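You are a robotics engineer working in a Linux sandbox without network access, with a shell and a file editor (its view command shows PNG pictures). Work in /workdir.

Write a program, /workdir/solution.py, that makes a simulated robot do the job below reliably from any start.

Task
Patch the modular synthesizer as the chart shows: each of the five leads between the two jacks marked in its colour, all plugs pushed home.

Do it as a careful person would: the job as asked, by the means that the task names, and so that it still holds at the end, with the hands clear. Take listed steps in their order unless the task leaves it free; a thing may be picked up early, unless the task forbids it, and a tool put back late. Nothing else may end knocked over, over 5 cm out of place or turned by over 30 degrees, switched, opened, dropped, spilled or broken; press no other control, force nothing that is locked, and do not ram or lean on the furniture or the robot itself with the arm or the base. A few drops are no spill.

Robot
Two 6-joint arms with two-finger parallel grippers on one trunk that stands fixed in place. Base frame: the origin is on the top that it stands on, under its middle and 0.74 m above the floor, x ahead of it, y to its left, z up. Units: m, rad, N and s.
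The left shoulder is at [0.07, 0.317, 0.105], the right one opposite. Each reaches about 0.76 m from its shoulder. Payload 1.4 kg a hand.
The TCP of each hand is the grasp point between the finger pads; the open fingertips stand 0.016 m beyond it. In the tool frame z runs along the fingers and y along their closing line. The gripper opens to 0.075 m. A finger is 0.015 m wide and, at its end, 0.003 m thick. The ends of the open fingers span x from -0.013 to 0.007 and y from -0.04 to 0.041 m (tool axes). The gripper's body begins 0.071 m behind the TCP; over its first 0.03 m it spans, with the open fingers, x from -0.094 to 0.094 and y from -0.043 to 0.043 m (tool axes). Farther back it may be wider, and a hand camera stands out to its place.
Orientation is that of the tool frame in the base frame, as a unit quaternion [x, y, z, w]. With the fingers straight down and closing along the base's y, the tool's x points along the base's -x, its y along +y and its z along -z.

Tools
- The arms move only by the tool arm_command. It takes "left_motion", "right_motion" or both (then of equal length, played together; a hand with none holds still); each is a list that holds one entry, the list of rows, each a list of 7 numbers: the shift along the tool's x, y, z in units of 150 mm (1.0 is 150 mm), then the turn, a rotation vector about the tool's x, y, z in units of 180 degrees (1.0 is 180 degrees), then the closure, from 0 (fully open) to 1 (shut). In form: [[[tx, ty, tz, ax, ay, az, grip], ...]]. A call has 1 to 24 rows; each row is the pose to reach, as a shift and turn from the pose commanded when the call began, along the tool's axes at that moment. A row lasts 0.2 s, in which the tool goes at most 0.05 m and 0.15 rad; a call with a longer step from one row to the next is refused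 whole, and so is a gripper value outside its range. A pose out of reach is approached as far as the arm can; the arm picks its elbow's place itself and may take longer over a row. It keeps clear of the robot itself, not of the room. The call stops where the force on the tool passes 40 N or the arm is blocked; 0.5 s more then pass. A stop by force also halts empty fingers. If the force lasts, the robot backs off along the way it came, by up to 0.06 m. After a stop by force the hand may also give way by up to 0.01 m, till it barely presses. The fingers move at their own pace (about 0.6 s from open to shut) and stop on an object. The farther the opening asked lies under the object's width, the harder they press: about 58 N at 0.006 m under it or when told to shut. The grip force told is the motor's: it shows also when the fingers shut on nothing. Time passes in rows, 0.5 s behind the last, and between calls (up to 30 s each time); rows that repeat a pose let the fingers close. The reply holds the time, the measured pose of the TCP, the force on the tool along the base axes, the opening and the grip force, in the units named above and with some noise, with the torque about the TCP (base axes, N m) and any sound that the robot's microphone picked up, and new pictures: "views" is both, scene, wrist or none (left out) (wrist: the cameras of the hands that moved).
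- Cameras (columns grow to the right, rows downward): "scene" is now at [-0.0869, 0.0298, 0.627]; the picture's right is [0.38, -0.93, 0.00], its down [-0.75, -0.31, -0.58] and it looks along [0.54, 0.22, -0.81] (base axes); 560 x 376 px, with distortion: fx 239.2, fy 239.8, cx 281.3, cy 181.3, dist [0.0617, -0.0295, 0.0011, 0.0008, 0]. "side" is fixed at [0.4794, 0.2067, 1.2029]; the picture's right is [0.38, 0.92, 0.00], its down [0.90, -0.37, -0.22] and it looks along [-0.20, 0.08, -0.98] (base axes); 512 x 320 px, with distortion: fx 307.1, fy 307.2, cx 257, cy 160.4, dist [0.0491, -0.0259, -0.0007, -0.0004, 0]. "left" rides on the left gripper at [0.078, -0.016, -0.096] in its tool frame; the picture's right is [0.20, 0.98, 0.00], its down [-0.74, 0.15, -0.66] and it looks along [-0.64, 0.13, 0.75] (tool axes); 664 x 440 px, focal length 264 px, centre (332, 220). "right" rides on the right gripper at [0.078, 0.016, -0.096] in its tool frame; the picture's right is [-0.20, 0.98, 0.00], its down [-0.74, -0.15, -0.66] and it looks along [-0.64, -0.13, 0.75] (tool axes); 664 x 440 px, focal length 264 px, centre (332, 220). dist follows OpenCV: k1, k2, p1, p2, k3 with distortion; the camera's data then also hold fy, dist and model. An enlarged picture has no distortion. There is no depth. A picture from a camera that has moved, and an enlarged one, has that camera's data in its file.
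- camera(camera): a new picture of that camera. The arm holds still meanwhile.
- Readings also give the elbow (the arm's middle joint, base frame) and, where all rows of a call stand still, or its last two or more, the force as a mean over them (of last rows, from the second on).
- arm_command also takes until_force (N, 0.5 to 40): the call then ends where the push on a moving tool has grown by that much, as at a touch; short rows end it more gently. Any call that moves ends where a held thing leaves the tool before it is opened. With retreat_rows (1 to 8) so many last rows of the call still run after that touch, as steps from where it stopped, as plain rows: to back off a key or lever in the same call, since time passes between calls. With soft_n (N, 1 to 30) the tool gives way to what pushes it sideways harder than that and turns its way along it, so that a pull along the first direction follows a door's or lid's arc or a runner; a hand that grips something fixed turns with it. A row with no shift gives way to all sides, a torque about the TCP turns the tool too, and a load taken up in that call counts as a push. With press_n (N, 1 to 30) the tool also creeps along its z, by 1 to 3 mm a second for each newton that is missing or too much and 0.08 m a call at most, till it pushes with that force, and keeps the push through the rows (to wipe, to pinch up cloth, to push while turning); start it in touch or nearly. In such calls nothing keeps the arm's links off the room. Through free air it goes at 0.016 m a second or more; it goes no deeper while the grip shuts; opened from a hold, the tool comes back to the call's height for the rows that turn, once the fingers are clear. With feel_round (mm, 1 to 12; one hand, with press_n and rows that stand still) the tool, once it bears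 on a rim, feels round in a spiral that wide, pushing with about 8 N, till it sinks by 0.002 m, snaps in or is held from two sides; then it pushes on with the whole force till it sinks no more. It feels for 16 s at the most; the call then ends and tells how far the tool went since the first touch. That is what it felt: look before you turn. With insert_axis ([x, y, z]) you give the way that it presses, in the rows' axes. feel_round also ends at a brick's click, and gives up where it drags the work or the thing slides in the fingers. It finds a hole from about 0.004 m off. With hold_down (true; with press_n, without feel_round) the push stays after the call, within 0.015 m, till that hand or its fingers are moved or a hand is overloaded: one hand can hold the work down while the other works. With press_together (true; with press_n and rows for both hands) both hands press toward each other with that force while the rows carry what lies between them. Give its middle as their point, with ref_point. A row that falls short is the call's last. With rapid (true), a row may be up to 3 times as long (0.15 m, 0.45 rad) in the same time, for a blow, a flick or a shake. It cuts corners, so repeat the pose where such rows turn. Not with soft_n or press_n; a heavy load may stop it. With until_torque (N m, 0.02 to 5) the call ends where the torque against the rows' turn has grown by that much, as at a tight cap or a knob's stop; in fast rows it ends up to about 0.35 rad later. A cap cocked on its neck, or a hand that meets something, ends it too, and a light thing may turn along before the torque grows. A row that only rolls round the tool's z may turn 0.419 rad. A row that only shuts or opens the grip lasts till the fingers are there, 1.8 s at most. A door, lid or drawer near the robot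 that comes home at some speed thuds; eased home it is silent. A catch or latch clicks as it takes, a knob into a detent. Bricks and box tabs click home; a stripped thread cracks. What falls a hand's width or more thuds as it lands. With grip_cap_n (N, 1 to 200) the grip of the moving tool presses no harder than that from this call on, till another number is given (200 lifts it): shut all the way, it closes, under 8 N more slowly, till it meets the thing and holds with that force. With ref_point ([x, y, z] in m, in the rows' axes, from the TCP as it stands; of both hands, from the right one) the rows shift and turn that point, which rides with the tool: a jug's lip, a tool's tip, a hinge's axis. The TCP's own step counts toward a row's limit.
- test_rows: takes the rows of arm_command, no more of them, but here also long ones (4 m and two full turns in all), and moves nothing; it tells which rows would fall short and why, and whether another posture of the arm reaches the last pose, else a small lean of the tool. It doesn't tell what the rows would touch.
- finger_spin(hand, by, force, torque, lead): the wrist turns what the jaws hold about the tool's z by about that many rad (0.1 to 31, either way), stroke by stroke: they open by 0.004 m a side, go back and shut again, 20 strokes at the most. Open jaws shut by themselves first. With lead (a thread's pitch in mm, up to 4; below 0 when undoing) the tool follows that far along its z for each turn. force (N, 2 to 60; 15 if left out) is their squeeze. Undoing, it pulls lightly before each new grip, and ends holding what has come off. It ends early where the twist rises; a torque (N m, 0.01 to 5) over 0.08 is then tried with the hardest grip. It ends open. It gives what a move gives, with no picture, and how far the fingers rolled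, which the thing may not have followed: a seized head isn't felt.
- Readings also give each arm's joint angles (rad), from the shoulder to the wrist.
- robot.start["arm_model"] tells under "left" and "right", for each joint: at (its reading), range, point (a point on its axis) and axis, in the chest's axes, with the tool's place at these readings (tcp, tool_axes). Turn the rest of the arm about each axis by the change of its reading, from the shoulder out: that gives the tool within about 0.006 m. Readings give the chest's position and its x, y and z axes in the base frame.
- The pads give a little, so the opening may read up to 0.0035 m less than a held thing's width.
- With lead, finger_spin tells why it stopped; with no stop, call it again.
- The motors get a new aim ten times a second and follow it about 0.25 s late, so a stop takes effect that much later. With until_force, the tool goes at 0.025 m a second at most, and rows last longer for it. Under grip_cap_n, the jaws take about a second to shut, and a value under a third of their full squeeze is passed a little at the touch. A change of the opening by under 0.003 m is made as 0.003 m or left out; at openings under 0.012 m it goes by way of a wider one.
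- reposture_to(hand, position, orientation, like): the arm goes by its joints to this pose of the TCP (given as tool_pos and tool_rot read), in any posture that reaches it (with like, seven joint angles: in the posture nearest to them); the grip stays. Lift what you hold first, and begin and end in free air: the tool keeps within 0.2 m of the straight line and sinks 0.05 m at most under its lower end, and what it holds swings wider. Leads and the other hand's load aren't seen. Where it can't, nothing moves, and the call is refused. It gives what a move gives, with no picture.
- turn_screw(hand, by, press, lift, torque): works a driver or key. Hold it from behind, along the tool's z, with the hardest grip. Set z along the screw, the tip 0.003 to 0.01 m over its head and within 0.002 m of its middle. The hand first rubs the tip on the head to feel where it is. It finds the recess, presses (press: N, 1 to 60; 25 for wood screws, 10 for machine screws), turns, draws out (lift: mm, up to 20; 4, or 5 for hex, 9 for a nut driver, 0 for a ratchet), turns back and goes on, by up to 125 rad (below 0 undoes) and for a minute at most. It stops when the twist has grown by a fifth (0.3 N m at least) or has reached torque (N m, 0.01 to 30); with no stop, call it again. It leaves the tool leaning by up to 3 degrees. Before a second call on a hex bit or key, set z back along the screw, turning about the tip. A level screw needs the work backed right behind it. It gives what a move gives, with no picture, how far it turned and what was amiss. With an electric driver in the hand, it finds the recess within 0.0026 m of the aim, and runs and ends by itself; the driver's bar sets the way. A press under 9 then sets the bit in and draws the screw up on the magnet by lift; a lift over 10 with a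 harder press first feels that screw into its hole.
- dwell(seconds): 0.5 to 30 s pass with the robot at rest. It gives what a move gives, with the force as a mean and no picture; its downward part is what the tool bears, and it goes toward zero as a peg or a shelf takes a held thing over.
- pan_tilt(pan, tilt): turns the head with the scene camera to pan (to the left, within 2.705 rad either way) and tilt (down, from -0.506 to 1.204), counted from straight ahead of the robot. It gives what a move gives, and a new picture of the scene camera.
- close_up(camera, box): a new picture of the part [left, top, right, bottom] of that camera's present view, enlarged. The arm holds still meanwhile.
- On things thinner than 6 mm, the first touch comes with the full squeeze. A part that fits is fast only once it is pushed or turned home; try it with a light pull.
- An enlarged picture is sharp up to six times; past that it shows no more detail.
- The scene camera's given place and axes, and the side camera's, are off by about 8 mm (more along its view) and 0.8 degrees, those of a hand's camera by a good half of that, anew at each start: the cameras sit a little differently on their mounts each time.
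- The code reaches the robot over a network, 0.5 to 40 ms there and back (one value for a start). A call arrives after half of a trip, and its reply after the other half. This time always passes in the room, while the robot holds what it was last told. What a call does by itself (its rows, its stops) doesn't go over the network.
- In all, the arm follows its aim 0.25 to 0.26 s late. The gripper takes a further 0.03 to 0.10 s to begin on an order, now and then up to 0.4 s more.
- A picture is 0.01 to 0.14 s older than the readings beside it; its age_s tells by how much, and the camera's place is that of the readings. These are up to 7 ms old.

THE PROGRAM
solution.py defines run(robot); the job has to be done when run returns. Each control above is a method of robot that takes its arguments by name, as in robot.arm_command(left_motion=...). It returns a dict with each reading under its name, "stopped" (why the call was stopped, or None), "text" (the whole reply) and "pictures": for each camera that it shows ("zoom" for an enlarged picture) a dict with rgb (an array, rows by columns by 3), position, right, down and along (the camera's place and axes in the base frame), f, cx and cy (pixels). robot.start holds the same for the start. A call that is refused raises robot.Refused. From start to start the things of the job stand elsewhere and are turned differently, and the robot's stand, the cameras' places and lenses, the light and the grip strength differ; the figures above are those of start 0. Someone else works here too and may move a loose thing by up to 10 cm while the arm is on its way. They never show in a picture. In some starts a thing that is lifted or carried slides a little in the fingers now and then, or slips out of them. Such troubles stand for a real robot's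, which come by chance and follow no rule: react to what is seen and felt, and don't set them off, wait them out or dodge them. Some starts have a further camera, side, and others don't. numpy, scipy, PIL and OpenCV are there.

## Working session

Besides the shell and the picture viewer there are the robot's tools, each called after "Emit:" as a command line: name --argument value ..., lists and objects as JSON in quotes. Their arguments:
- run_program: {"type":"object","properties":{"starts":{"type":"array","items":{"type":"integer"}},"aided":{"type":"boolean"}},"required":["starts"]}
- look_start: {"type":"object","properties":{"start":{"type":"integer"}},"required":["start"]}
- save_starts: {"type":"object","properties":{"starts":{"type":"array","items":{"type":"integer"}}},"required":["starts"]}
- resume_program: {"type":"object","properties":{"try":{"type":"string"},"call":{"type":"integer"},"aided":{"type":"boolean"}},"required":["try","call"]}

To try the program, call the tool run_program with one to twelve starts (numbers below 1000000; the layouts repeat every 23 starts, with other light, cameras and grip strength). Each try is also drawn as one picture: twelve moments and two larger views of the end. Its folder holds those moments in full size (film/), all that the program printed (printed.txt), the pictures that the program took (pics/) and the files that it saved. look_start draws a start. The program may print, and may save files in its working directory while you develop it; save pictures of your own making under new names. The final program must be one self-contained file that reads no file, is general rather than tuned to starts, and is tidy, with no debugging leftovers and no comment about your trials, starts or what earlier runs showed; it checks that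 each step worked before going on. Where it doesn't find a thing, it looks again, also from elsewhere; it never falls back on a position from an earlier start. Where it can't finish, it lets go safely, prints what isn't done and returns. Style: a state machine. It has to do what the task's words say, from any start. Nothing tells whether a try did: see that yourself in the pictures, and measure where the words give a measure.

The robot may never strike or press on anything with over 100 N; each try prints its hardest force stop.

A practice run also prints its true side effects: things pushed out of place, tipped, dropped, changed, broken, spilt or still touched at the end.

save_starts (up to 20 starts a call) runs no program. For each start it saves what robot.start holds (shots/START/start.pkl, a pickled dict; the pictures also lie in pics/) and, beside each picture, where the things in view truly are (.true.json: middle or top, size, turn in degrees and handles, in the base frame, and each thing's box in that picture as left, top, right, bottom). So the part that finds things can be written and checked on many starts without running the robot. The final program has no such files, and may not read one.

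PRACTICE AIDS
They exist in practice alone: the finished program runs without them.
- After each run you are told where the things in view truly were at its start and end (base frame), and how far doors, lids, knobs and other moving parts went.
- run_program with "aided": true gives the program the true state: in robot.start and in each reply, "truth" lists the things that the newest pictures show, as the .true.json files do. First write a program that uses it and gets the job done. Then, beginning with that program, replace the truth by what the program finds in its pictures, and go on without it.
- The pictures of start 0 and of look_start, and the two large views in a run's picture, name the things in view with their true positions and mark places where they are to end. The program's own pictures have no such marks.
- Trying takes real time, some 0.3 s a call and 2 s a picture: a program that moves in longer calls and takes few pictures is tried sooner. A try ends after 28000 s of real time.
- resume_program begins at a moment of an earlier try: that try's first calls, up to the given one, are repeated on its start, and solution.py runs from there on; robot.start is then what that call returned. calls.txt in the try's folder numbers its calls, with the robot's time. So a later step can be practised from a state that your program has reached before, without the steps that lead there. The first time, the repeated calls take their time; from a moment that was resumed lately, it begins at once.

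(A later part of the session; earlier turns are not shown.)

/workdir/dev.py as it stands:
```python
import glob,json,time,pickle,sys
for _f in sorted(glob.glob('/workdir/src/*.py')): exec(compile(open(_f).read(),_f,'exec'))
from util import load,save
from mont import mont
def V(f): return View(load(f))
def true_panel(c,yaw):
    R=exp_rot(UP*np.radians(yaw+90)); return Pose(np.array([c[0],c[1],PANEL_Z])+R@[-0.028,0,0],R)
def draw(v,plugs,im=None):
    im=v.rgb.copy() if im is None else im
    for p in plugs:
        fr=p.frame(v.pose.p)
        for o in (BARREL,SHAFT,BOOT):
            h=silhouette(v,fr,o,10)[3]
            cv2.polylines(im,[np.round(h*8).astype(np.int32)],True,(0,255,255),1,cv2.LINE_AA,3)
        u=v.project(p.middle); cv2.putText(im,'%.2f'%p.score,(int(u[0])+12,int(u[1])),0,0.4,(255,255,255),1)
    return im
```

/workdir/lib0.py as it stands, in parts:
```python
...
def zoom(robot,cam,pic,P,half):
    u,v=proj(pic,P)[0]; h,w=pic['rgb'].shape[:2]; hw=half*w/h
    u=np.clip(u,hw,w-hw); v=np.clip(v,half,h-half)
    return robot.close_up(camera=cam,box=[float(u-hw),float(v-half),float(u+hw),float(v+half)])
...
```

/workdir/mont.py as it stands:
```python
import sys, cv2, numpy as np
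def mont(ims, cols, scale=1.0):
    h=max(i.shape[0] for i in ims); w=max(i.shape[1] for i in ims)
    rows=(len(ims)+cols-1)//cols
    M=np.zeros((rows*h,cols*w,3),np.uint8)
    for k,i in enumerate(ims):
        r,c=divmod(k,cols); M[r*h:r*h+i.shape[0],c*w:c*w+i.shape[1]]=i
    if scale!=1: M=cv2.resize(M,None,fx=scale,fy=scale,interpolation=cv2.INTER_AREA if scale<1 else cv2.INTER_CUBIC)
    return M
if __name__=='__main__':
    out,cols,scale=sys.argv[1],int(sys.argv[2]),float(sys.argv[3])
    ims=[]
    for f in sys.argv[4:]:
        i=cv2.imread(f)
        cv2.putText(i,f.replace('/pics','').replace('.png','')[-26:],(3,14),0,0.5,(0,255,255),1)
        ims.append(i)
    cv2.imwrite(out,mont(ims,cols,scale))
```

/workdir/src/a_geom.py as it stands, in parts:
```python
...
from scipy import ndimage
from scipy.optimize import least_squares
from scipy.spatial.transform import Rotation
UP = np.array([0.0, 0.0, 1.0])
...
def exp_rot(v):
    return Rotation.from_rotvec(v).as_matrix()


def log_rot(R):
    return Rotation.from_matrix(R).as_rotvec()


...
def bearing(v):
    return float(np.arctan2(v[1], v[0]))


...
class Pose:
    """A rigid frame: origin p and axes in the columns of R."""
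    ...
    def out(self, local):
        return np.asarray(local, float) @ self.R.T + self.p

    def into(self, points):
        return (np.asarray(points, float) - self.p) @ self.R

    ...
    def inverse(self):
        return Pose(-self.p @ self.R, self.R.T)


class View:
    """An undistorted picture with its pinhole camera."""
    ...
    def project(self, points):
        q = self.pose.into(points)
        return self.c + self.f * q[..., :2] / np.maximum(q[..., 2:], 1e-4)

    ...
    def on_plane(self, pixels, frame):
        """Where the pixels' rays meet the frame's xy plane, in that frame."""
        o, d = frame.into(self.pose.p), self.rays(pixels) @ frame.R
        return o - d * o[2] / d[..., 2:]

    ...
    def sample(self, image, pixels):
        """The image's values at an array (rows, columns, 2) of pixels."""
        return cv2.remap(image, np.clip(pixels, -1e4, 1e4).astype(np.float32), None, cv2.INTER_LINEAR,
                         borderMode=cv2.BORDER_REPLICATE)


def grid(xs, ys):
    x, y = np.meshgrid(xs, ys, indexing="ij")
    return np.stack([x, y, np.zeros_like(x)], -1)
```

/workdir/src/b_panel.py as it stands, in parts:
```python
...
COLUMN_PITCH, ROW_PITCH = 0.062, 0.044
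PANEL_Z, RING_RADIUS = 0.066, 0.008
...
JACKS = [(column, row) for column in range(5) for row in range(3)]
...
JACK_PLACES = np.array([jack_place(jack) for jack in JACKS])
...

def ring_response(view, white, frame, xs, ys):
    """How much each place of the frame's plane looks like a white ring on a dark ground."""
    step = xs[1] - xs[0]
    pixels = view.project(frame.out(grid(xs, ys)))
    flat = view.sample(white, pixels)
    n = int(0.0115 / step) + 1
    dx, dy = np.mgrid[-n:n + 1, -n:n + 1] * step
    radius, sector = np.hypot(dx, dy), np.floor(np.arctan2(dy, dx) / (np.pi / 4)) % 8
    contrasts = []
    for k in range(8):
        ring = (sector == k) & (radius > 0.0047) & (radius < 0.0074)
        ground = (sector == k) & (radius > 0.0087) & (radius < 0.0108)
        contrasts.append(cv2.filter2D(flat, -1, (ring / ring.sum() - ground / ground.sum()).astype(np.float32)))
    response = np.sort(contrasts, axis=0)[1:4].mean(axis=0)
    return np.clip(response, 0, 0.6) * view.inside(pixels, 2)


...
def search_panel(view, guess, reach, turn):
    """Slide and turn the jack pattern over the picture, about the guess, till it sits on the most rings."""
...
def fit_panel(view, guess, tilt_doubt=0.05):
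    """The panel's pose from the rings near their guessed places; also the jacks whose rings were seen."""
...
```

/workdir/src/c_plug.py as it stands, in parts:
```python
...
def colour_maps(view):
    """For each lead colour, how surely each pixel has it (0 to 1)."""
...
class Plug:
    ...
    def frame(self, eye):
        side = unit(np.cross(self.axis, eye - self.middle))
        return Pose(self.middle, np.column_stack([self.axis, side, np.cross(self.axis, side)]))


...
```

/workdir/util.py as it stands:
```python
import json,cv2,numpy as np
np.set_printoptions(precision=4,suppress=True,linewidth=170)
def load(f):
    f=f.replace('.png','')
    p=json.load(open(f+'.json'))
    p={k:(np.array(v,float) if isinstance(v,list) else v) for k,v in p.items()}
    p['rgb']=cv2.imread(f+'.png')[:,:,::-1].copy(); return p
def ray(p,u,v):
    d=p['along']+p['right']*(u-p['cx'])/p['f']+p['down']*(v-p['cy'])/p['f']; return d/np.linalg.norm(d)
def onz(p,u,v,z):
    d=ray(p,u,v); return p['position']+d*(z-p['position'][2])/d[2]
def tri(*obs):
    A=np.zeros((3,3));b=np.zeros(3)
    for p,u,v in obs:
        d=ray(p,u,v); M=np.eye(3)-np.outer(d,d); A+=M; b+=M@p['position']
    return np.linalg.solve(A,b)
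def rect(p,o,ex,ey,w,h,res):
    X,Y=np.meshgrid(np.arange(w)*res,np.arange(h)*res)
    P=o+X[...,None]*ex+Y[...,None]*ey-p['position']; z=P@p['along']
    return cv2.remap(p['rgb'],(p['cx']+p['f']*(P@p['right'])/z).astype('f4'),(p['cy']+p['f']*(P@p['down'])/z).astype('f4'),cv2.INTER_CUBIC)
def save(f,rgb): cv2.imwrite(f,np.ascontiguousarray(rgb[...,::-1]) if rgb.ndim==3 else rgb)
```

Emit:
run_program --starts '[0,1,3,5,8,10,12,18]'

```text
start 0: the program ran to its end; ended at 6 s after 8 calls; force stops 0; side effects: none; picture: runs/012_start0/film.png
truly, at the start (base frame, m): red patch lead middle [0.25, 0.752, 0.003]; red patch plug middle [0.289, 0.633, 0.007], turned -169.0 degrees; red patch plug middle [0.249, 0.627, 0.007], turned -169.0 degrees; yellow patch lead middle [0.272, -0.258, 0.003]; yellow patch plug middle [0.257, -0.134, 0.007], turned 0.0 degrees; yellow patch plug middle [0.297, -0.136, 0.007], turned -1.0 degrees; green patch lead middle [0.371, 0.716, 0.003]; green patch plug middle [0.412, 0.597, 0.007], turned -168.0 degrees; green patch plug middle [0.373, 0.591, 0.007], turned -168.0 degrees; blue patch lead middle [0.383, -0.141, 0.003]; blue patch plug middle [0.339, -0.024, 0.007], turned 14.0 degrees; blue patch plug middle [0.378, -0.016, 0.007], turned 15.0 degrees; purple patch lead middle [0.5, -0.245, 0.003]; purple patch plug middle [0.421, -0.148, 0.007], turned -152.0 degrees; purple patch plug middle [0.455, -0.129, 0.007], turned 29.0 degrees; modular synthesizer middle [0.23, 0.317, 0.04], turned -92.0 degrees
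truly, at the end (base frame, m): red patch lead middle [0.25, 0.752, 0.003]; red patch plug middle [0.289, 0.633, 0.007], turned -169.0 degrees; red patch plug middle [0.249, 0.627, 0.007], turned -169.0 degrees; yellow patch lead middle [0.272, -0.258, 0.003]; yellow patch plug middle [0.257, -0.134, 0.007], turned 0.0 degrees; yellow patch plug middle [0.297, -0.136, 0.007], turned -1.0 degrees; green patch lead middle [0.371, 0.716, 0.003]; green patch plug middle [0.412, 0.597, 0.007], turned -168.0 degrees; green patch plug middle [0.373, 0.591, 0.007], turned -168.0 degrees; blue patch lead middle [0.383, -0.141, 0.003]; blue patch plug middle [0.339, -0.024, 0.007], turned 14.0 degrees; blue patch plug middle [0.378, -0.016, 0.007], turned 15.0 degrees; purple patch lead middle [0.5, -0.245, 0.003]; purple patch plug middle [0.421, -0.148, 0.007], turned -152.0 degrees; purple patch plug middle [0.455, -0.129, 0.007], turned 29.0 degrees; polishing cloth middle [0.698, 0.747, 0.121], its own corners [[0.783, 0.863, 0.121], [0.588, 0.835, 0.121], [0.616, 0.638, 0.121], [0.811, 0.666, 0.121]], 100% lying open
 t3.0 p [0.0798 0.6605 0.1712] err [-0.2  0.5  1.2] [ 0.2 -0.  -0.3] F [ 0.1 -1.7 -2.3] open 0.075 0.0
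 t4.6 p [0.2597 0.698  0.2018] err [-0.3 -2.   1.8] [0.5 0.  0.2] F [-3.6 -5.7 -3.9] open 0.075 0.0
 t6.2 p [0.3585 0.6804 0.1408] err [-1.5  0.4  0.8] [ 0.2 -0.1  0.2] F [-2.9 -3.5 -1.7] open 0.075 0.1

start 1: the program ran to its end; ended at 6 s after 8 calls; force stops 0; side effects: none; picture: runs/012_start1/film.png
truly, at the start (base frame, m): red patch lead middle [0.346, 0.647, 0.003]; red patch plug middle [0.417, 0.544, 0.007], turned -153.0 degrees; red patch plug middle [0.381, 0.527, 0.007], turned -153.0 degrees; yellow patch lead middle [0.288, -0.19, 0.003]; yellow patch plug middle [0.27, -0.066, 0.007], turned 1.0 degrees; yellow patch plug middle [0.31, -0.067, 0.007], turned 1.0 degrees; green patch lead middle [0.438, 0.762, 0.003]; green patch plug middle [0.441, 0.637, 0.007], turned 174.0 degrees; green patch plug middle [0.401, 0.643, 0.007], turned 174.0 degrees; blue patch lead middle [0.391, -0.151, 0.003]; blue patch plug middle [0.419, -0.029, 0.007], turned -20.0 degrees; blue patch plug middle [0.456, -0.044, 0.007], turned -20.0 degrees; purple patch lead middle [0.504, -0.278, 0.002]; purple patch plug middle [0.425, -0.182, 0.007], turned -170.0 degrees; purple patch plug middle [0.459, -0.162, 0.007], turned 29.0 degrees; modular synthesizer middle [0.24, 0.276, 0.04], turned -95.0 degrees
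truly, at the end (base frame, m): red patch lead middle [0.346, 0.647, 0.003]; red patch plug middle [0.417, 0.544, 0.007], turned -153.0 degrees; red patch plug middle [0.381, 0.527, 0.007], turned -153.0 degrees; yellow patch lead middle [0.288, -0.19, 0.003]; yellow patch plug middle [0.27, -0.066, 0.007], turned 1.0 degrees; yellow patch plug middle [0.31, -0.067, 0.007], turned 1.0 degrees; green patch lead middle [0.438, 0.762, 0.003]; green patch plug middle [0.441, 0.637, 0.007], turned 174.0 degrees; green patch plug middle [0.401, 0.643, 0.007], turned 174.0 degrees; blue patch lead middle [0.391, -0.151, 0.003]; blue patch plug middle [0.419, -0.029, 0.007], turned -20.0 degrees; blue patch plug middle [0.456, -0.044, 0.007], turned -20.0 degrees; purple patch lead middle [0.504, -0.278, 0.002]; purple patch plug middle [0.425, -0.182, 0.007], turned -170.0 degrees; purple patch plug middle [0.459, -0.162, 0.007], turned 29.0 degrees; wax tin middle [0.61, 0.9, 0.13], turned -180.0 degrees
 t3.0 p [0.0819 0.6599 0.17  ] err [ 1.9 -0.1  0. ] [-0.  -0.1 -0.2] F [ 0.4 -1.  -2.1] open 0.075 0.0
 t4.5 p [0.2608 0.6981 0.1989] err [ 0.8 -1.9 -1.1] [0.3 0.  0.5] F [-2.7 -6.6 -4.6] open 0.075 0.0
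 t6.1 p [0.3597 0.6816 0.142 ] err [-0.3  1.6  2. ] [0.2 0.2 0.3] F [2.9 4.2 2.6] open 0.075 0.1

start 3: the program ran to its end; ended at 6 s after 8 calls; force stops 0; side effects: none; picture: runs/012_start3/film.png
truly, at the start (base frame, m): red patch lead middle [0.313, 0.777, 0.003]; red patch plug middle [0.297, 0.653, 0.007], turned 165.0 degrees; red patch plug middle [0.259, 0.664, 0.007], turned 166.0 degrees; yellow patch lead middle [0.342, -0.123, 0.009]; yellow patch plug middle [0.36, -0.037, 0.007], turned 22.0 degrees; yellow patch plug middle [0.397, -0.023, 0.007], turned 22.0 degrees; green patch lead middle [0.476, 0.693, 0.003]; green patch plug middle [0.459, 0.57, 0.007], turned 164.0 degrees; green patch plug middle [0.42, 0.581, 0.007], turned 165.0 degrees; blue patch lead middle [0.317, -0.282, 0.003]; blue patch plug middle [0.285, -0.162, 0.007], turned 96.0 degrees; blue patch plug middle [0.325, -0.157, 0.007], turned 8.0 degrees; purple patch lead middle [0.401, -0.285, 0.003]; purple patch plug middle [0.363, -0.166, 0.007], turned 4.0 degrees; purple patch plug middle [0.403, -0.16, 0.007], turned 11.0 degrees; modular synthesizer middle [0.249, 0.208, 0.04], turned -88.0 degrees
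truly, at the end (base frame, m): red patch lead middle [0.313, 0.777, 0.003]; red patch plug middle [0.297, 0.653, 0.007], turned 165.0 degrees; red patch plug middle [0.259, 0.664, 0.007], turned 166.0 degrees; yellow patch lead middle [0.342, -0.123, 0.009]; yellow patch plug middle [0.36, -0.037, 0.007], turned 22.0 degrees; yellow patch plug middle [0.397, -0.023, 0.007], turned 22.0 degrees; green patch lead middle [0.476, 0.693, 0.003]; green patch plug middle [0.459, 0.57, 0.007], turned 164.0 degrees; green patch plug middle [0.42, 0.581, 0.007], turned 165.0 degrees; blue patch lead middle [0.317, -0.282, 0.003]; blue patch plug middle [0.285, -0.162, 0.007], turned 96.0 degrees; blue patch plug middle [0.325, -0.157, 0.007], turned 8.0 degrees; purple patch lead middle [0.401, -0.285, 0.003]; purple patch plug middle [0.363, -0.166, 0.007], turned 4.0 degrees; purple patch plug middle [0.403, -0.16, 0.007], turned 11.0 degrees; wax tin middle [0.61, 0.9, 0.13], turned -180.0 degrees
 t3.0 p [0.0808 0.659  0.17  ] err [ 0.8 -1.   0. ] [-0.1 -0.  -0.3] F [-0.2 -5.1 -3.9] open 0.075 0.0
 t4.5 p [0.2589 0.6991 0.2012] err [-1.1 -0.9  1.2] [ 0.2 -0.2  0.2] F [-4.1 -7.4 -4.6] open 0.075 0.1
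 t6.0 p [0.3587 0.6802 0.1426] err [-1.3  0.2  2.6] [0.2 0.  0.2] F [1.3 1.9 1.1] open 0.075 0.1

start 5: the program ran to its end; ended at 6 s after 8 calls; force stops 0; side effects: none; picture: runs/012_start5/film.png
truly, at the start (base frame, m): red patch lead middle [0.276, 0.742, 0.003]; red patch plug middle [0.299, 0.619, 0.007], turned -177.0 degrees; red patch plug middle [0.259, 0.618, 0.007], turned -177.0 degrees; yellow patch lead middle [0.291, -0.264, 0.003]; yellow patch plug middle [0.238, -0.15, 0.007], turned 18.0 degrees; yellow patch plug middle [0.277, -0.14, 0.007], turned 17.0 degrees; green patch lead middle [0.446, 0.656, 0.003]; green patch plug middle [0.477, 0.535, 0.007], turned -173.0 degrees; green patch plug middle [0.437, 0.531, 0.007], turned -173.0 degrees; blue patch lead middle [0.361, -0.212, 0.003]; blue patch plug middle [0.323, -0.093, 0.007], turned 10.0 degrees; blue patch plug middle [0.362, -0.087, 0.007], turned 11.0 degrees; purple patch lead middle [0.445, -0.275, 0.003]; purple patch plug middle [0.406, -0.156, 0.007], turned 11.0 degrees; purple patch plug middle [0.445, -0.15, 0.007], turned 10.0 degrees; modular synthesizer middle [0.237, 0.293, 0.04], turned -92.0 degrees
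truly, at the end (base frame, m): red patch lead middle [0.276, 0.742, 0.003]; red patch plug middle [0.299, 0.619, 0.007], turned -177.0 degrees; red patch plug middle [0.259, 0.618, 0.007], turned -177.0 degrees; yellow patch lead middle [0.291, -0.264, 0.003]; yellow patch plug middle [0.238, -0.15, 0.007], turned 18.0 degrees; yellow patch plug middle [0.277, -0.14, 0.007], turned 17.0 degrees; green patch lead middle [0.446, 0.656, 0.003]; green patch plug middle [0.477, 0.535, 0.007], turned -173.0 degrees; green patch plug middle [0.437, 0.531, 0.007], turned -173.0 degrees; blue patch lead middle [0.361, -0.212, 0.003]; blue patch plug middle [0.323, -0.093, 0.007], turned 10.0 degrees; blue patch plug middle [0.362, -0.087, 0.007], turned 11.0 degrees; purple patch lead middle [0.445, -0.275, 0.003]; purple patch plug middle [0.406, -0.156, 0.007], turned 11.0 degrees; purple patch plug middle [0.445, -0.15, 0.007], turned 10.0 degrees; wax tin middle [0.61, 0.9, 0.13], turned -180.0 degrees
 t3.0 p [0.0809 0.6592 0.1696] err [ 0.9 -0.8 -0.4] [-0.  -0.3 -0.4] F [ 1.3 -4.3 -2.1] open 0.0751 0.1
 t4.6 p [0.2586 0.6996 0.2021] err [-1.4 -0.4  2.1] [ 0.2 -0.2  0.2] F [-3.2 -6.9 -3.8] open 0.0751 0.1
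 t6.2 p [0.3593 0.6804 0.1428] err [-0.7  0.4  2.8] [ 0.4 -0.   0. ] F [-5.2 -7.1 -3.7] open 0.0751 0.1

start 8: the program ran to its end; ended at 9 s after 10 calls; force stops 0; side effects: none; picture: runs/012_start8/film.png
truly, at the start (base frame, m): red patch lead middle [0.221, 0.832, 0.004]; red patch plug middle [0.288, 0.726, 0.007], turned 113.0 degrees; red patch plug middle [0.251, 0.71, 0.007], turned 15.0 degrees; yellow patch lead middle [0.38, -0.101, 0.003]; yellow patch plug middle [0.375, 0.024, 0.007], turned -5.0 degrees; yellow patch plug middle [0.415, 0.019, 0.007], turned -6.0 degrees; green patch lead middle [0.285, 0.743, 0.003]; green patch plug middle [0.339, 0.63, 0.007], turned -162.0 degrees; green patch plug middle [0.301, 0.619, 0.007], turned -160.0 degrees; blue patch lead middle [0.287, -0.181, 0.003]; blue patch plug middle [0.288, -0.057, 0.007], turned -8.0 degrees; blue patch plug middle [0.327, -0.063, 0.007], turned -7.0 degrees; purple patch lead middle [0.393, -0.252, 0.003]; purple patch plug middle [0.417, -0.129, 0.007], turned -18.0 degrees; purple patch plug middle [0.455, -0.143, 0.007], turned -19.0 degrees; modular synthesizer middle [0.249, 0.315, 0.04], turned -88.0 degrees
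truly, at the end (base frame, m): red patch lead middle [0.221, 0.832, 0.004]; red patch plug middle [0.288, 0.726, 0.007], turned 113.0 degrees; red patch plug middle [0.251, 0.71, 0.007], turned 15.0 degrees; yellow patch lead middle [0.38, -0.101, 0.003]; yellow patch plug middle [0.375, 0.024, 0.007], turned -5.0 degrees; yellow patch plug middle [0.415, 0.019, 0.007], turned -6.0 degrees; green patch lead middle [0.285, 0.743, 0.003]; green patch plug middle [0.339, 0.63, 0.007], turned -162.0 degrees; green patch plug middle [0.301, 0.619, 0.007], turned -160.0 degrees; blue patch lead middle [0.287, -0.181, 0.003]; blue patch plug middle [0.288, -0.057, 0.007], turned -8.0 degrees; blue patch plug middle [0.327, -0.063, 0.007], turned -7.0 degrees; purple patch lead middle [0.393, -0.252, 0.003]; purple patch plug middle [0.417, -0.129, 0.007], turned -18.0 degrees; purple patch plug middle [0.455, -0.143, 0.007], turned -19.0 degrees; polishing cloth middle [0.698, 0.747, 0.121], its own corners [[0.783, 0.863, 0.121], [0.588, 0.835, 0.121], [0.616, 0.638, 0.121], [0.811, 0.666, 0.121]], 100% lying open
 t3.0 p [0.0816 0.6591 0.1702] err [ 1.6 -0.9  0.2] [ 0.1 -0.3 -0.4] F [-0.1  0.8  0.3] open 0.0751 0.0
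 t7.8 p [0.2598 0.6973 0.1994] err [-0.2 -2.7 -0.6] [ 0.1 -0.1 -0.3] F [-3.  -6.2 -4.5] open 0.0751 0.0
 t9.3 p [0.3585 0.679  0.1422] err [-1.5 -1.   2.2] [-0.1 -0.   0. ] F [-3.2 -3.9 -3.5] open 0.0751 0.0

start 10: the program ran to its end; ended at 6 s after 8 calls; force stops 0; side effects: none; picture: runs/012_start10/film.png
truly, at the start (base frame, m): red patch lead middle [0.301, 0.762, 0.003]; red patch plug middle [0.286, 0.637, 0.007], turned 167.0 degrees; red patch plug middle [0.248, 0.649, 0.007], turned 164.0 degrees; yellow patch lead middle [0.308, -0.192, 0.003]; yellow patch plug middle [0.25, -0.082, 0.007], turned 20.0 degrees; yellow patch plug middle [0.288, -0.069, 0.007], turned 21.0 degrees; green patch lead middle [0.376, 0.8, 0.003]; green patch plug middle [0.397, 0.678, 0.007], turned -177.0 degrees; green patch plug middle [0.357, 0.676, 0.007], turned -177.0 degrees; blue patch lead middle [0.371, -0.299, 0.003]; blue patch plug middle [0.347, -0.174, 0.007], turned -88.0 degrees; blue patch plug middle [0.386, -0.177, 0.007], turned 2.0 degrees; purple patch lead middle [0.473, -0.269, 0.005]; purple patch plug middle [0.444, -0.149, 0.007], turned -166.0 degrees; purple patch plug middle [0.485, -0.151, 0.008], turned -102.0 degrees; maple block middle [0.66, -0.04, 0.135], turned 90.0 degrees
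truly, at the end (base frame, m): red patch lead middle [0.301, 0.762, 0.003]; red patch plug middle [0.286, 0.637, 0.007], turned 167.0 degrees; red patch plug middle [0.248, 0.649, 0.007], turned 164.0 degrees; yellow patch lead middle [0.308, -0.192, 0.003]; yellow patch plug middle [0.25, -0.082, 0.007], turned 20.0 degrees; yellow patch plug middle [0.288, -0.069, 0.007], turned 21.0 degrees; green patch lead middle [0.376, 0.8, 0.003]; green patch plug middle [0.397, 0.678, 0.007], turned -177.0 degrees; green patch plug middle [0.357, 0.676, 0.007], turned -177.0 degrees; blue patch lead middle [0.371, -0.299, 0.003]; blue patch plug middle [0.347, -0.174, 0.007], turned -88.0 degrees; blue patch plug middle [0.386, -0.177, 0.007], turned 2.0 degrees; purple patch lead middle [0.473, -0.269, 0.005]; purple patch plug middle [0.444, -0.149, 0.007], turned -166.0 degrees; purple patch plug middle [0.485, -0.151, 0.008], turned -102.0 degrees; wax tin middle [0.61, 0.9, 0.13], turned -180.0 degrees
 t3.1 p [0.0825 0.6589 0.1687] err [ 2.5 -1.1 -1.3] [-0.1 -0.2 -0.4] F [-1.7 -5.4 -3.4] open 0.0751 0.1
 t4.7 p [0.2589 0.7    0.1992] err [-1.1  0.  -0.8] [-0.  0. -0.] F [-3.3 -6.5 -4.4] open 0.0751 0.0
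 t6.2 p [0.3597 0.6802 0.1404] err [-0.3  0.2  0.4] [-0.   0.3  0.1] F [-4.  -5.7 -3.7] open 0.0751 0.1

start 12: the program ran to its end; ended at 6 s after 8 calls; force stops 0; side effects: none; picture: runs/012_start12/film.png
truly, at the start (base frame, m): red patch lead middle [0.291, 0.698, 0.003]; red patch plug middle [0.293, 0.572, 0.007], turned 173.0 degrees; red patch plug middle [0.253, 0.578, 0.007], turned 174.0 degrees; yellow patch lead middle [0.228, -0.306, 0.003]; yellow patch plug middle [0.211, -0.183, 0.007], turned 1.0 degrees; yellow patch plug middle [0.251, -0.184, 0.007], turned 0.0 degrees; green patch lead middle [0.473, 0.749, 0.003]; green patch plug middle [0.437, 0.628, 0.007], turned 151.0 degrees; green patch plug middle [0.403, 0.649, 0.007], turned 150.0 degrees; blue patch lead middle [0.34, -0.226, 0.003]; blue patch plug middle [0.322, -0.103, 0.007], turned 1.0 degrees; blue patch plug middle [0.362, -0.103, 0.007], turned 1.0 degrees; purple patch lead middle [0.482, -0.226, 0.003]; purple patch plug middle [0.437, -0.109, 0.007], turned 13.0 degrees; purple patch plug middle [0.477, -0.101, 0.007], turned 13.0 degrees; modular synthesizer middle [0.243, 0.219, 0.04], turned -92.0 degrees
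truly, at the end (base frame, m): red patch lead middle [0.291, 0.698, 0.003]; red patch plug middle [0.293, 0.572, 0.007], turned 173.0 degrees; red patch plug middle [0.253, 0.578, 0.007], turned 174.0 degrees; yellow patch lead middle [0.228, -0.306, 0.003]; yellow patch plug middle [0.211, -0.183, 0.007], turned 1.0 degrees; yellow patch plug middle [0.251, -0.184, 0.007], turned 0.0 degrees; green patch lead middle [0.473, 0.749, 0.003]; green patch plug middle [0.437, 0.628, 0.007], turned 151.0 degrees; green patch plug middle [0.403, 0.649, 0.007], turned 150.0 degrees; blue patch lead middle [0.34, -0.226, 0.003]; blue patch plug middle [0.322, -0.103, 0.007], turned 1.0 degrees; blue patch plug middle [0.362, -0.103, 0.007], turned 1.0 degrees; purple patch lead middle [0.482, -0.226, 0.003]; purple patch plug middle [0.437, -0.109, 0.007], turned 13.0 degrees; purple patch plug middle [0.477, -0.101, 0.007], turned 13.0 degrees; polishing cloth middle [0.698, 0.697, 0.121], its own corners [[0.783, 0.813, 0.121], [0.588, 0.785, 0.121], [0.616, 0.588, 0.121], [0.811, 0.616, 0.121]], 100% lying open
 t3.0 p [0.0803 0.6599 0.1697] err [ 0.3 -0.1 -0.3] [ 0.  -0.  -0.3] F [-0.1 -4.6 -2.1] open 0.075 0.1
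 t4.5 p [0.2591 0.699  0.2008] err [-0.9 -1.   0.8] [ 0.4 -0.3  0. ] F [-2.7 -4.7 -3.5] open 0.075 0.0
 t6.0 p [0.3603 0.6788 0.141 ] err [ 0.3 -1.2  1. ] [ 0.2 -0.2  0.2] F [-1.4 -2.1 -0.2] open 0.075 0.0

start 18: the program ran to its end; ended at 6 s after 8 calls; force stops 0; side effects: none; picture: runs/012_start18/film.png
truly, at the start (base frame, m): red patch lead middle [0.323, 0.813, 0.003]; red patch plug middle [0.295, 0.691, 0.007], turned 160.0 degrees; red patch plug middle [0.258, 0.706, 0.007], turned 160.0 degrees; yellow patch lead middle [0.28, -0.253, 0.003]; yellow patch plug middle [0.265, -0.129, 0.007], turned -1.0 degrees; yellow patch plug middle [0.305, -0.131, 0.007], turned 74.0 degrees; green patch lead middle [0.417, 0.816, 0.003]; green patch plug middle [0.395, 0.693, 0.007], turned 163.0 degrees; green patch plug middle [0.358, 0.706, 0.007], turned 163.0 degrees; blue patch lead middle [0.324, -0.151, 0.003]; blue patch plug middle [0.332, -0.027, 0.007], turned -23.0 degrees; blue patch plug middle [0.365, -0.049, 0.007], turned -34.0 degrees; purple patch lead middle [0.444, -0.219, 0.003]; purple patch plug middle [0.417, -0.097, 0.007], turned 5.0 degrees; purple patch plug middle [0.457, -0.095, 0.007], turned 5.0 degrees; maple block middle [0.66, 0.01, 0.135], turned 90.0 degrees
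truly, at the end (base frame, m): red patch lead middle [0.323, 0.813, 0.003]; red patch plug middle [0.295, 0.691, 0.007], turned 160.0 degrees; yellow patch lead middle [0.28, -0.253, 0.003]; yellow patch plug middle [0.265, -0.129, 0.007], turned -1.0 degrees; yellow patch plug middle [0.305, -0.131, 0.007], turned 74.0 degrees; green patch lead middle [0.417, 0.816, 0.003]; green patch plug middle [0.395, 0.693, 0.007], turned 163.0 degrees; green patch plug middle [0.358, 0.706, 0.007], turned 163.0 degrees; blue patch lead middle [0.324, -0.151, 0.003]; blue patch plug middle [0.332, -0.027, 0.007], turned -23.0 degrees; blue patch plug middle [0.365, -0.049, 0.007], turned -34.0 degrees; purple patch lead middle [0.444, -0.219, 0.003]; purple patch plug middle [0.417, -0.097, 0.007], turned 5.0 degrees; purple patch plug middle [0.457, -0.095, 0.007], turned 5.0 degrees; polishing cloth middle [0.698, 0.747, 0.121], its own corners [[0.783, 0.863, 0.121], [0.588, 0.835, 0.121], [0.616, 0.638, 0.121], [0.811, 0.666, 0.121]], 100% lying open; wax tin middle [0.61, 0.95, 0.13], turned -180.0 degrees
 t2.9 p [0.0819 0.66   0.1681] err [ 1.9  0.  -1.9] [-0.4 -0.2 -0.6] F [0.2 4.5 2.2] open 0.075 0.2
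 t4.5 p [0.2603 0.7002 0.2015] err [0.3 0.2 1.5] [ 0.2 -0.2  0.2] F [2.7 4.5 1.4] open 0.075 0.1
 t6.1 p [0.3584 0.68   0.1412] err [-1.6  0.   1.2] [ 0.1 -0.2  0.3] F [-2.3 -4.4 -2.1] open 0.075 0.0
```

```bash
ls /workdir/runs; ls /workdir/runs/012*/pics
```

```text
003_start0
004_start0
005_start2
006_start2
007_start2
008_start2
009_start2
010_start2
011_start2
012_start0
012_start1
012_start10
012_start12
012_start18
012_start3
012_start5
012_start8
/workdir/runs/012_start0/pics:
000_left.json
000_left.png
000_right.json
000_right.png
000_scene.json
000_scene.png
000_side.json
000_side.png
002_zoom.json
002_zoom.png
003_zoom.json
003_zoom.png
004_zoom.json
004_zoom.png
006_left.json
006_left.png
009_left.json
009_left.png

/workdir/runs/012_start1/pics:
000_left.json
000_left.png
000_right.json
000_right.png
000_scene.json
000_scene.png
000_side.json
000_side.png
002_zoom.json
002_zoom.png
003_zoom.json
003_zoom.png
004_zoom.json
004_zoom.png
006_left.json
006_left.png
009_left.json
009_left.png

/workdir/runs/012_start10/pics:
000_left.json
000_left.png
000_right.json
000_right.png
000_scene.json
000_scene.png
000_side.json
000_side.png
002_zoom.json
002_zoom.png
003_zoom.json
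003_zoom.png
004_zoom.json
004_zoom.png
006_left.json
006_left.png
009_left.json
009_left.png

/workdir/runs/012_start12/pics:
000_left.json
000_left.png
000_right.json
000_right.png
000_scene.json
000_scene.png
000_side.json
000_side.png
002_zoom.json
002_zoom.png
003_zoom.json
003_zoom.png
004_zoom.json
004_zoom.png
006_left.json
006_left.png
009_left.json
009_left.png

/workdir/runs/012_start18/pics:
000_left.json
000_left.png
000_right.json
000_right.png
000_scene.json
000_scene.png
000_side.json
000_side.png
002_zoom.json
002_zoom.png
003_zoom.json
003_zoom.png
004_zoom.json
004_zoom.png
006_left.json
006_left.png
009_left.json
009_left.png

/workdir/runs/012_start3/pics:
000_left.json
000_left.png
000_right.json
000_right.png
000_scene.json
000_scene.png
000_side.json
000_side.png
002_zoom.json
002_zoom.png
003_zoom.json
003_zoom.png
004_zoom.json
004_zoom.png
006_left.json
006_left.png
009_left.json
009_left.png

/workdir/runs/012_start5/pics:
000_left.json
000_left.png
000_right.json
000_right.png
000_scene.json
000_scene.png
000_side.json
000_side.png
002_zoom.json
002_zoom.png
003_zoom.json
003_zoom.png
004_zoom.json
004_zoom.png
006_left.json
006_left.png
009_left.json
009_left.png

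/workdir/runs/012_start8/pics:
000_left.json
000_left.png
000_right.json
000_right.png
000_scene.json
000_scene.png
000_side.json
000_side.png
002_zoom.json
002_zoom.png
003_scene.json
003_scene.png
004_zoom.json
004_zoom.png
005_scene.json
005_scene.png
006_zoom.json
006_zoom.png
008_left.json
008_left.png
010_left.json
010_left.png
```

```bash
cd /workdir && python3 mont.py v/a.png 3 0.8 runs/012_start{0,5,12}/pics/002_zoom.png runs/012_start{0,5,12}/pics/003_zoom.png runs/012_start{0,5,12}/pics/006_left.png;  python3 -c "
import cv2;print(cv2.imread('/workdir/runs/012_start0/pics/002_zoom.png').shape)"
```

```text
(375, 560, 3)
```

View /workdir/v/a.png

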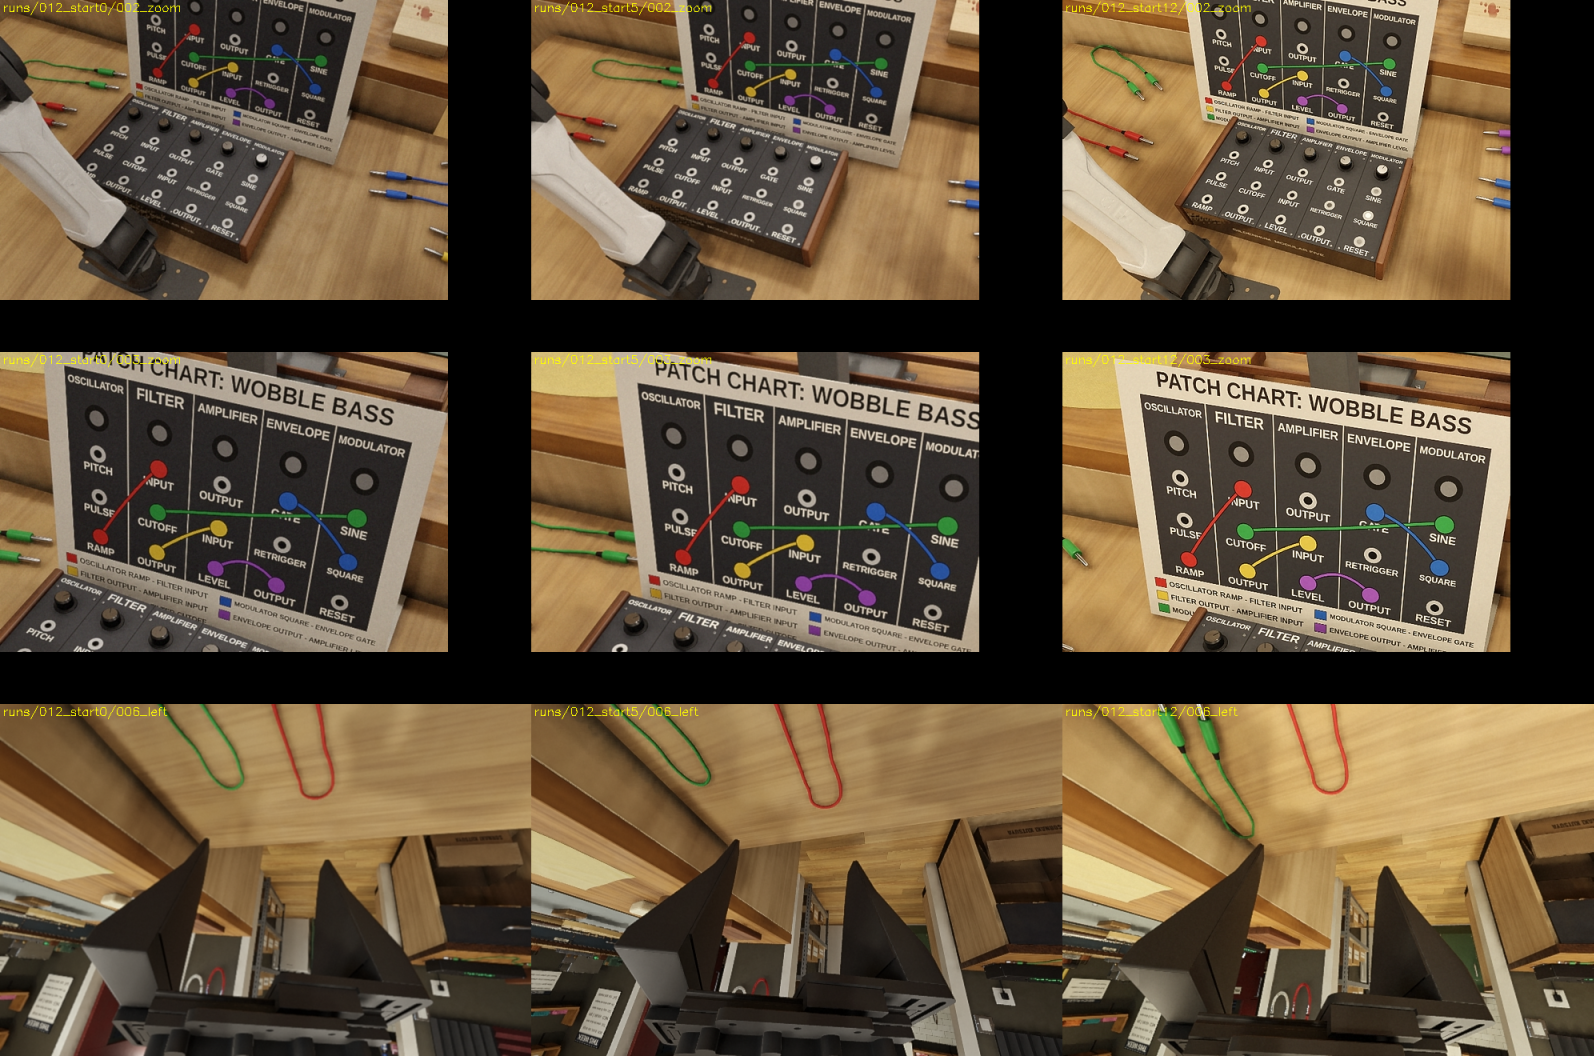

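```bash
cd /workdir && python3 - <<'E'
import re
s=open('src/b_panel.py').read()
s=s.replace('''def ring_response(view, white, frame, xs, ys):
    """How much each place of the frame's plane looks like a white ring on a dark ground."""
    step = xs[1] - xs[0]
    pixels = view.project(frame.out(grid(xs, ys)))
    flat = view.sample(white, pixels)
    n = int(0.0115 / step) + 1
    dx, dy = np.mgrid[-n:n + 1, -n:n + 1] * step
''','''def ring_response(view, white, frame, xs, ys, size=1.0):
    """How much each place of the frame's plane looks like a light ring, of `size` jacks, on a dark ground."""
    step = (xs[1] - xs[0]) / size
    pixels = view.project(frame.out(grid(xs, ys)))
    flat = view.sample(white, pixels)
    n = int(0.0115 / step) + 1
    dx, dy = np.mgrid[-n:n + 1, -n:n + 1] * step
''')
open('src/b_panel.py','w').write(s)
E
cat > src/d_chart.py <<'E'


# ------------------------------------------------------------------ the chart

MARK_PLACES = JACK_PLACES * [0.049 / ROW_PITCH, 0.0745 / COLUMN_PITCH, 0]
CHART_LEAN = np.radians(20)


def chart_frame(panel, ahead=0.0, left=0.0, up=0.0, turn=0.0):
    """A chart standing behind the synthesizer: origin at its middle mark, x up its face, y to the left."""
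    R = exp_rot(UP * (bearing(panel.R[:, 0]) + turn)) @ exp_rot([0, CHART_LEAN - np.pi / 2, 0])
    return Pose(panel.out([0.186 + ahead, left, 0.068 + up]), R)


def read_chart(view, panel):
    """The chart's frame and, for each colour, the two jacks marked in it; None if that is not clear."""
    nominal, step = chart_frame(panel), 0.001
    xs, ys = np.arange(-0.12, 0.12, step), np.arange(-0.34, 0.34, step)
    light = np.log(view.rgb.max(axis=2).astype(np.float32) + 12.0)
    response = ring_response(view, light, nominal, xs, ys, size=1.2)
    wide = ndimage.gaussian_filter(ndimage.maximum_filter(response, 5), 1.5)

    def fit(x, image):
        spots = view.on_plane(view.project(chart_frame(panel, *x).out(MARK_PLACES)), nominal)
        return ndimage.map_coordinates(image, ((spots[:, :2] - [xs[0], ys[0]]) / step).T, order=1)

    smooth = ndimage.gaussian_filter(response, 1.0)
    guesses = [(ahead, left, 0.0, turn) for ahead in np.arange(-0.03, 0.05, 0.006)
               for left in np.arange(-0.12, 0.12, 0.004) for turn in np.arange(-0.15, 0.16, 0.05)]
    x = max(guesses, key=lambda x: fit(x, wide).sum())
    for image in (wide, smooth):
        simplex = x + np.r_[np.zeros((1, 4)), np.diag([0.003, 0.003, 0.003, 0.03])]
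        x = minimize(lambda x: -fit(x, image).sum(), x, method="Nelder-Mead", options={"initial_simplex": simplex}).x
    chart = chart_frame(panel, *x)
    patch = grid(*[np.linspace(-0.004, 0.004, 5)] * 2).reshape(-1, 3)
    pixels = view.project(chart.out(MARK_PLACES[:, None] + patch))
    marked = {colour: [jack for jack, share in zip(JACKS, view.sample(member, pixels).mean(axis=1)) if share > 0.5]
              for colour, member in colour_maps(view).items()}
    if np.sum(fit(x, smooth) > 0.15) < 14 or any(len(jacks) != 2 for jacks in marked.values()):
        return None
    return chart, marked
E
sed -i 's/from scipy.optimize import least_squares/from scipy.optimize import least_squares, minimize/' src/a_geom.py
cat > t1.py <<'E'
exec(open('/workdir/dev.py').read())
np.set_printoptions(precision=3,suppress=True)
ims=[]
for s in (0,1,3,5,8,10,12,18):
    fs=sorted(glob.glob(f'runs/012_start{s}/pics/*zoom.png'))
    v=V(fs[0]); t=time.time()
    g=Pose([0.21,0.26,PANEL_Z],np.eye(3))
    P,seen=fit_panel(v,search_panel(v,g,0.11,0.2),0.01)
    print(s,P.out([0.028,0,0]),np.degrees(log_rot(P.R)),len(seen),'%.1f'%(time.time()-t))
    for f in fs[:2]:
        w=V(f); t=time.time(); r=read_chart(w,P)
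        if r: 
            c=P.inverse()*r[0]; print('    ',c.p,np.degrees(bearing(c.R[:,1]))-90,[*r[1].values()]==[[(0, 2), (1, 0)], [(1, 2), (2, 1)], [(1, 1), (4, 0)], [(3, 0), (4, 1)], [(2, 2), (3, 2)]],'%.1f'%(time.time()-t))
        else: print('    none')
    if r and len(ims)<4:
        ims.append(w.sample(w.rgb,w.project(r[0].out(grid(np.arange(0.2,-0.16,-0.001),np.arange(0.25,-0.25,-0.001))))))
        for m in MARK_PLACES: cv2.circle(ims[-1],(int(250-m[1]*1000),int(200-m[0]*1000)),2,(255,255,255),-1)
save('v/a.png',mont(ims,2))
E
python3 t1.py
```

```text
0 [0.236 0.322 0.065] [ 0.569  0.035 -1.85 ] 15 0.3
     [ 0.197 -0.015  0.07 ] 3.3009453817976606 True 0.3
     [ 0.197 -0.015  0.07 ] 3.269061390890471 True 0.3
1 [0.241 0.272 0.063] [-0.501  0.484 -4.709] 15 0.3
     [ 0.196 -0.011  0.066] 5.518306943713753 True 0.3
     [ 0.196 -0.011  0.066] 5.502812239138649 True 0.3
3 [0.252 0.208 0.064] [-0.227 -0.104  1.504] 15 0.3
     [0.186 0.038 0.067] -1.3389969314228836 True 0.3
     [0.186 0.038 0.067] -1.373370457827221 True 0.3
5 [0.24  0.285 0.06 ] [-0.56   0.266 -2.491] 15 0.3
     [ 0.199 -0.036  0.066] 2.7101482920111835 True 0.3
     [ 0.199 -0.036  0.066] 2.705853771787318 True 0.3
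8 [0.247 0.323 0.07 ] [0.221 0.091 2.328] 15 0.3
     [ 0.183 -0.02   0.068] -1.7874970779539723 True 0.3
     [ 0.185 -0.022  0.065] -1.4370388474365825 True 0.3
10 [0.23  0.233 0.062] [-0.777  0.05   4.871] 15 0.3
     [0.206 0.018 0.065] -3.5463459113780402 True 0.3
     [0.207 0.018 0.065] -3.54506464984712 True 0.3
12 [0.239 0.226 0.054] [-0.095  0.386 -1.712] 15 0.3
     [0.192 0.052 0.067] 1.8541959546898852 True 0.4
     [0.192 0.052 0.067] 1.8551543304542406 True 0.4
18 [0.231 0.272 0.075] [-0.408 -0.051 -2.284] 15 0.3
     [0.196 0.024 0.066] 3.900523538705599 True 0.4
     [0.196 0.024 0.066] 3.882153254536533 True 0.4
```

View /workdir/v/a.png

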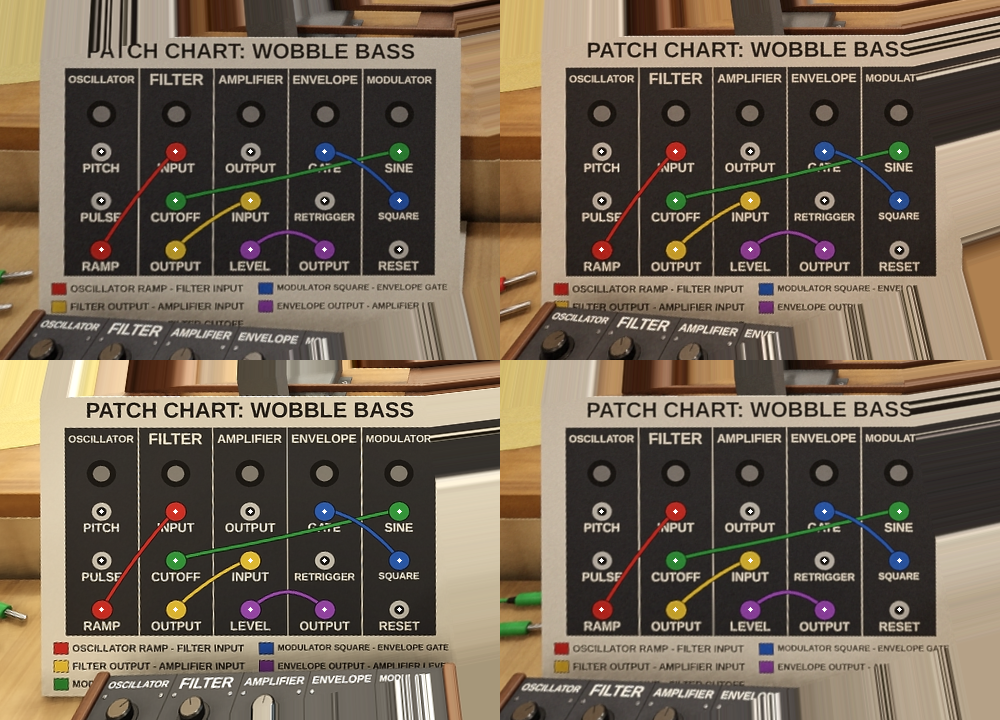

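```bash
cd /workdir && cat > t2.py <<'E'
exec(open('/workdir/dev.py').read())
ims=[]
for s in (0,12):
  for z in (0.0,0.12):
    p=load(f'shots/{s}/pics/000_side.png'); v=View(p)
    G=grid(np.arange(0.8,-0.2,-0.002),np.arange(1.1,-0.7,-0.002))+UP*z
    q=v.pose.into(G); xy=q[...,:2]/q[...,2:]; r2=(xy**2).sum(-1,keepdims=True); d=p['dist']
    px=v.c+v.f*xy*(1+d[0]*r2+d[1]*r2**2)
    im=v.sample(v.rgb,px)
    for x in np.arange(0,0.8,0.1): cv2.line(im,(0,int((0.8-x)/0.002)),(900,int((0.8-x)/0.002)),(0,255,255),1); cv2.putText(im,'%.1f'%x,(0,int((0.8-x)/0.002)),0,0.5,(255,255,255))
    for y in np.arange(-0.6,1.1,0.2): cv2.line(im,(int((1.1-y)/0.002),0),(int((1.1-y)/0.002),500),(0,255,255),1); cv2.putText(im,'%.1f'%y,(int((1.1-y)/0.002),12),0,0.5,(255,255,255))
    ims.append(im)
save('v/a.png',mont(ims,2))
E
python3 t2.py
```

```text
(no output)
```

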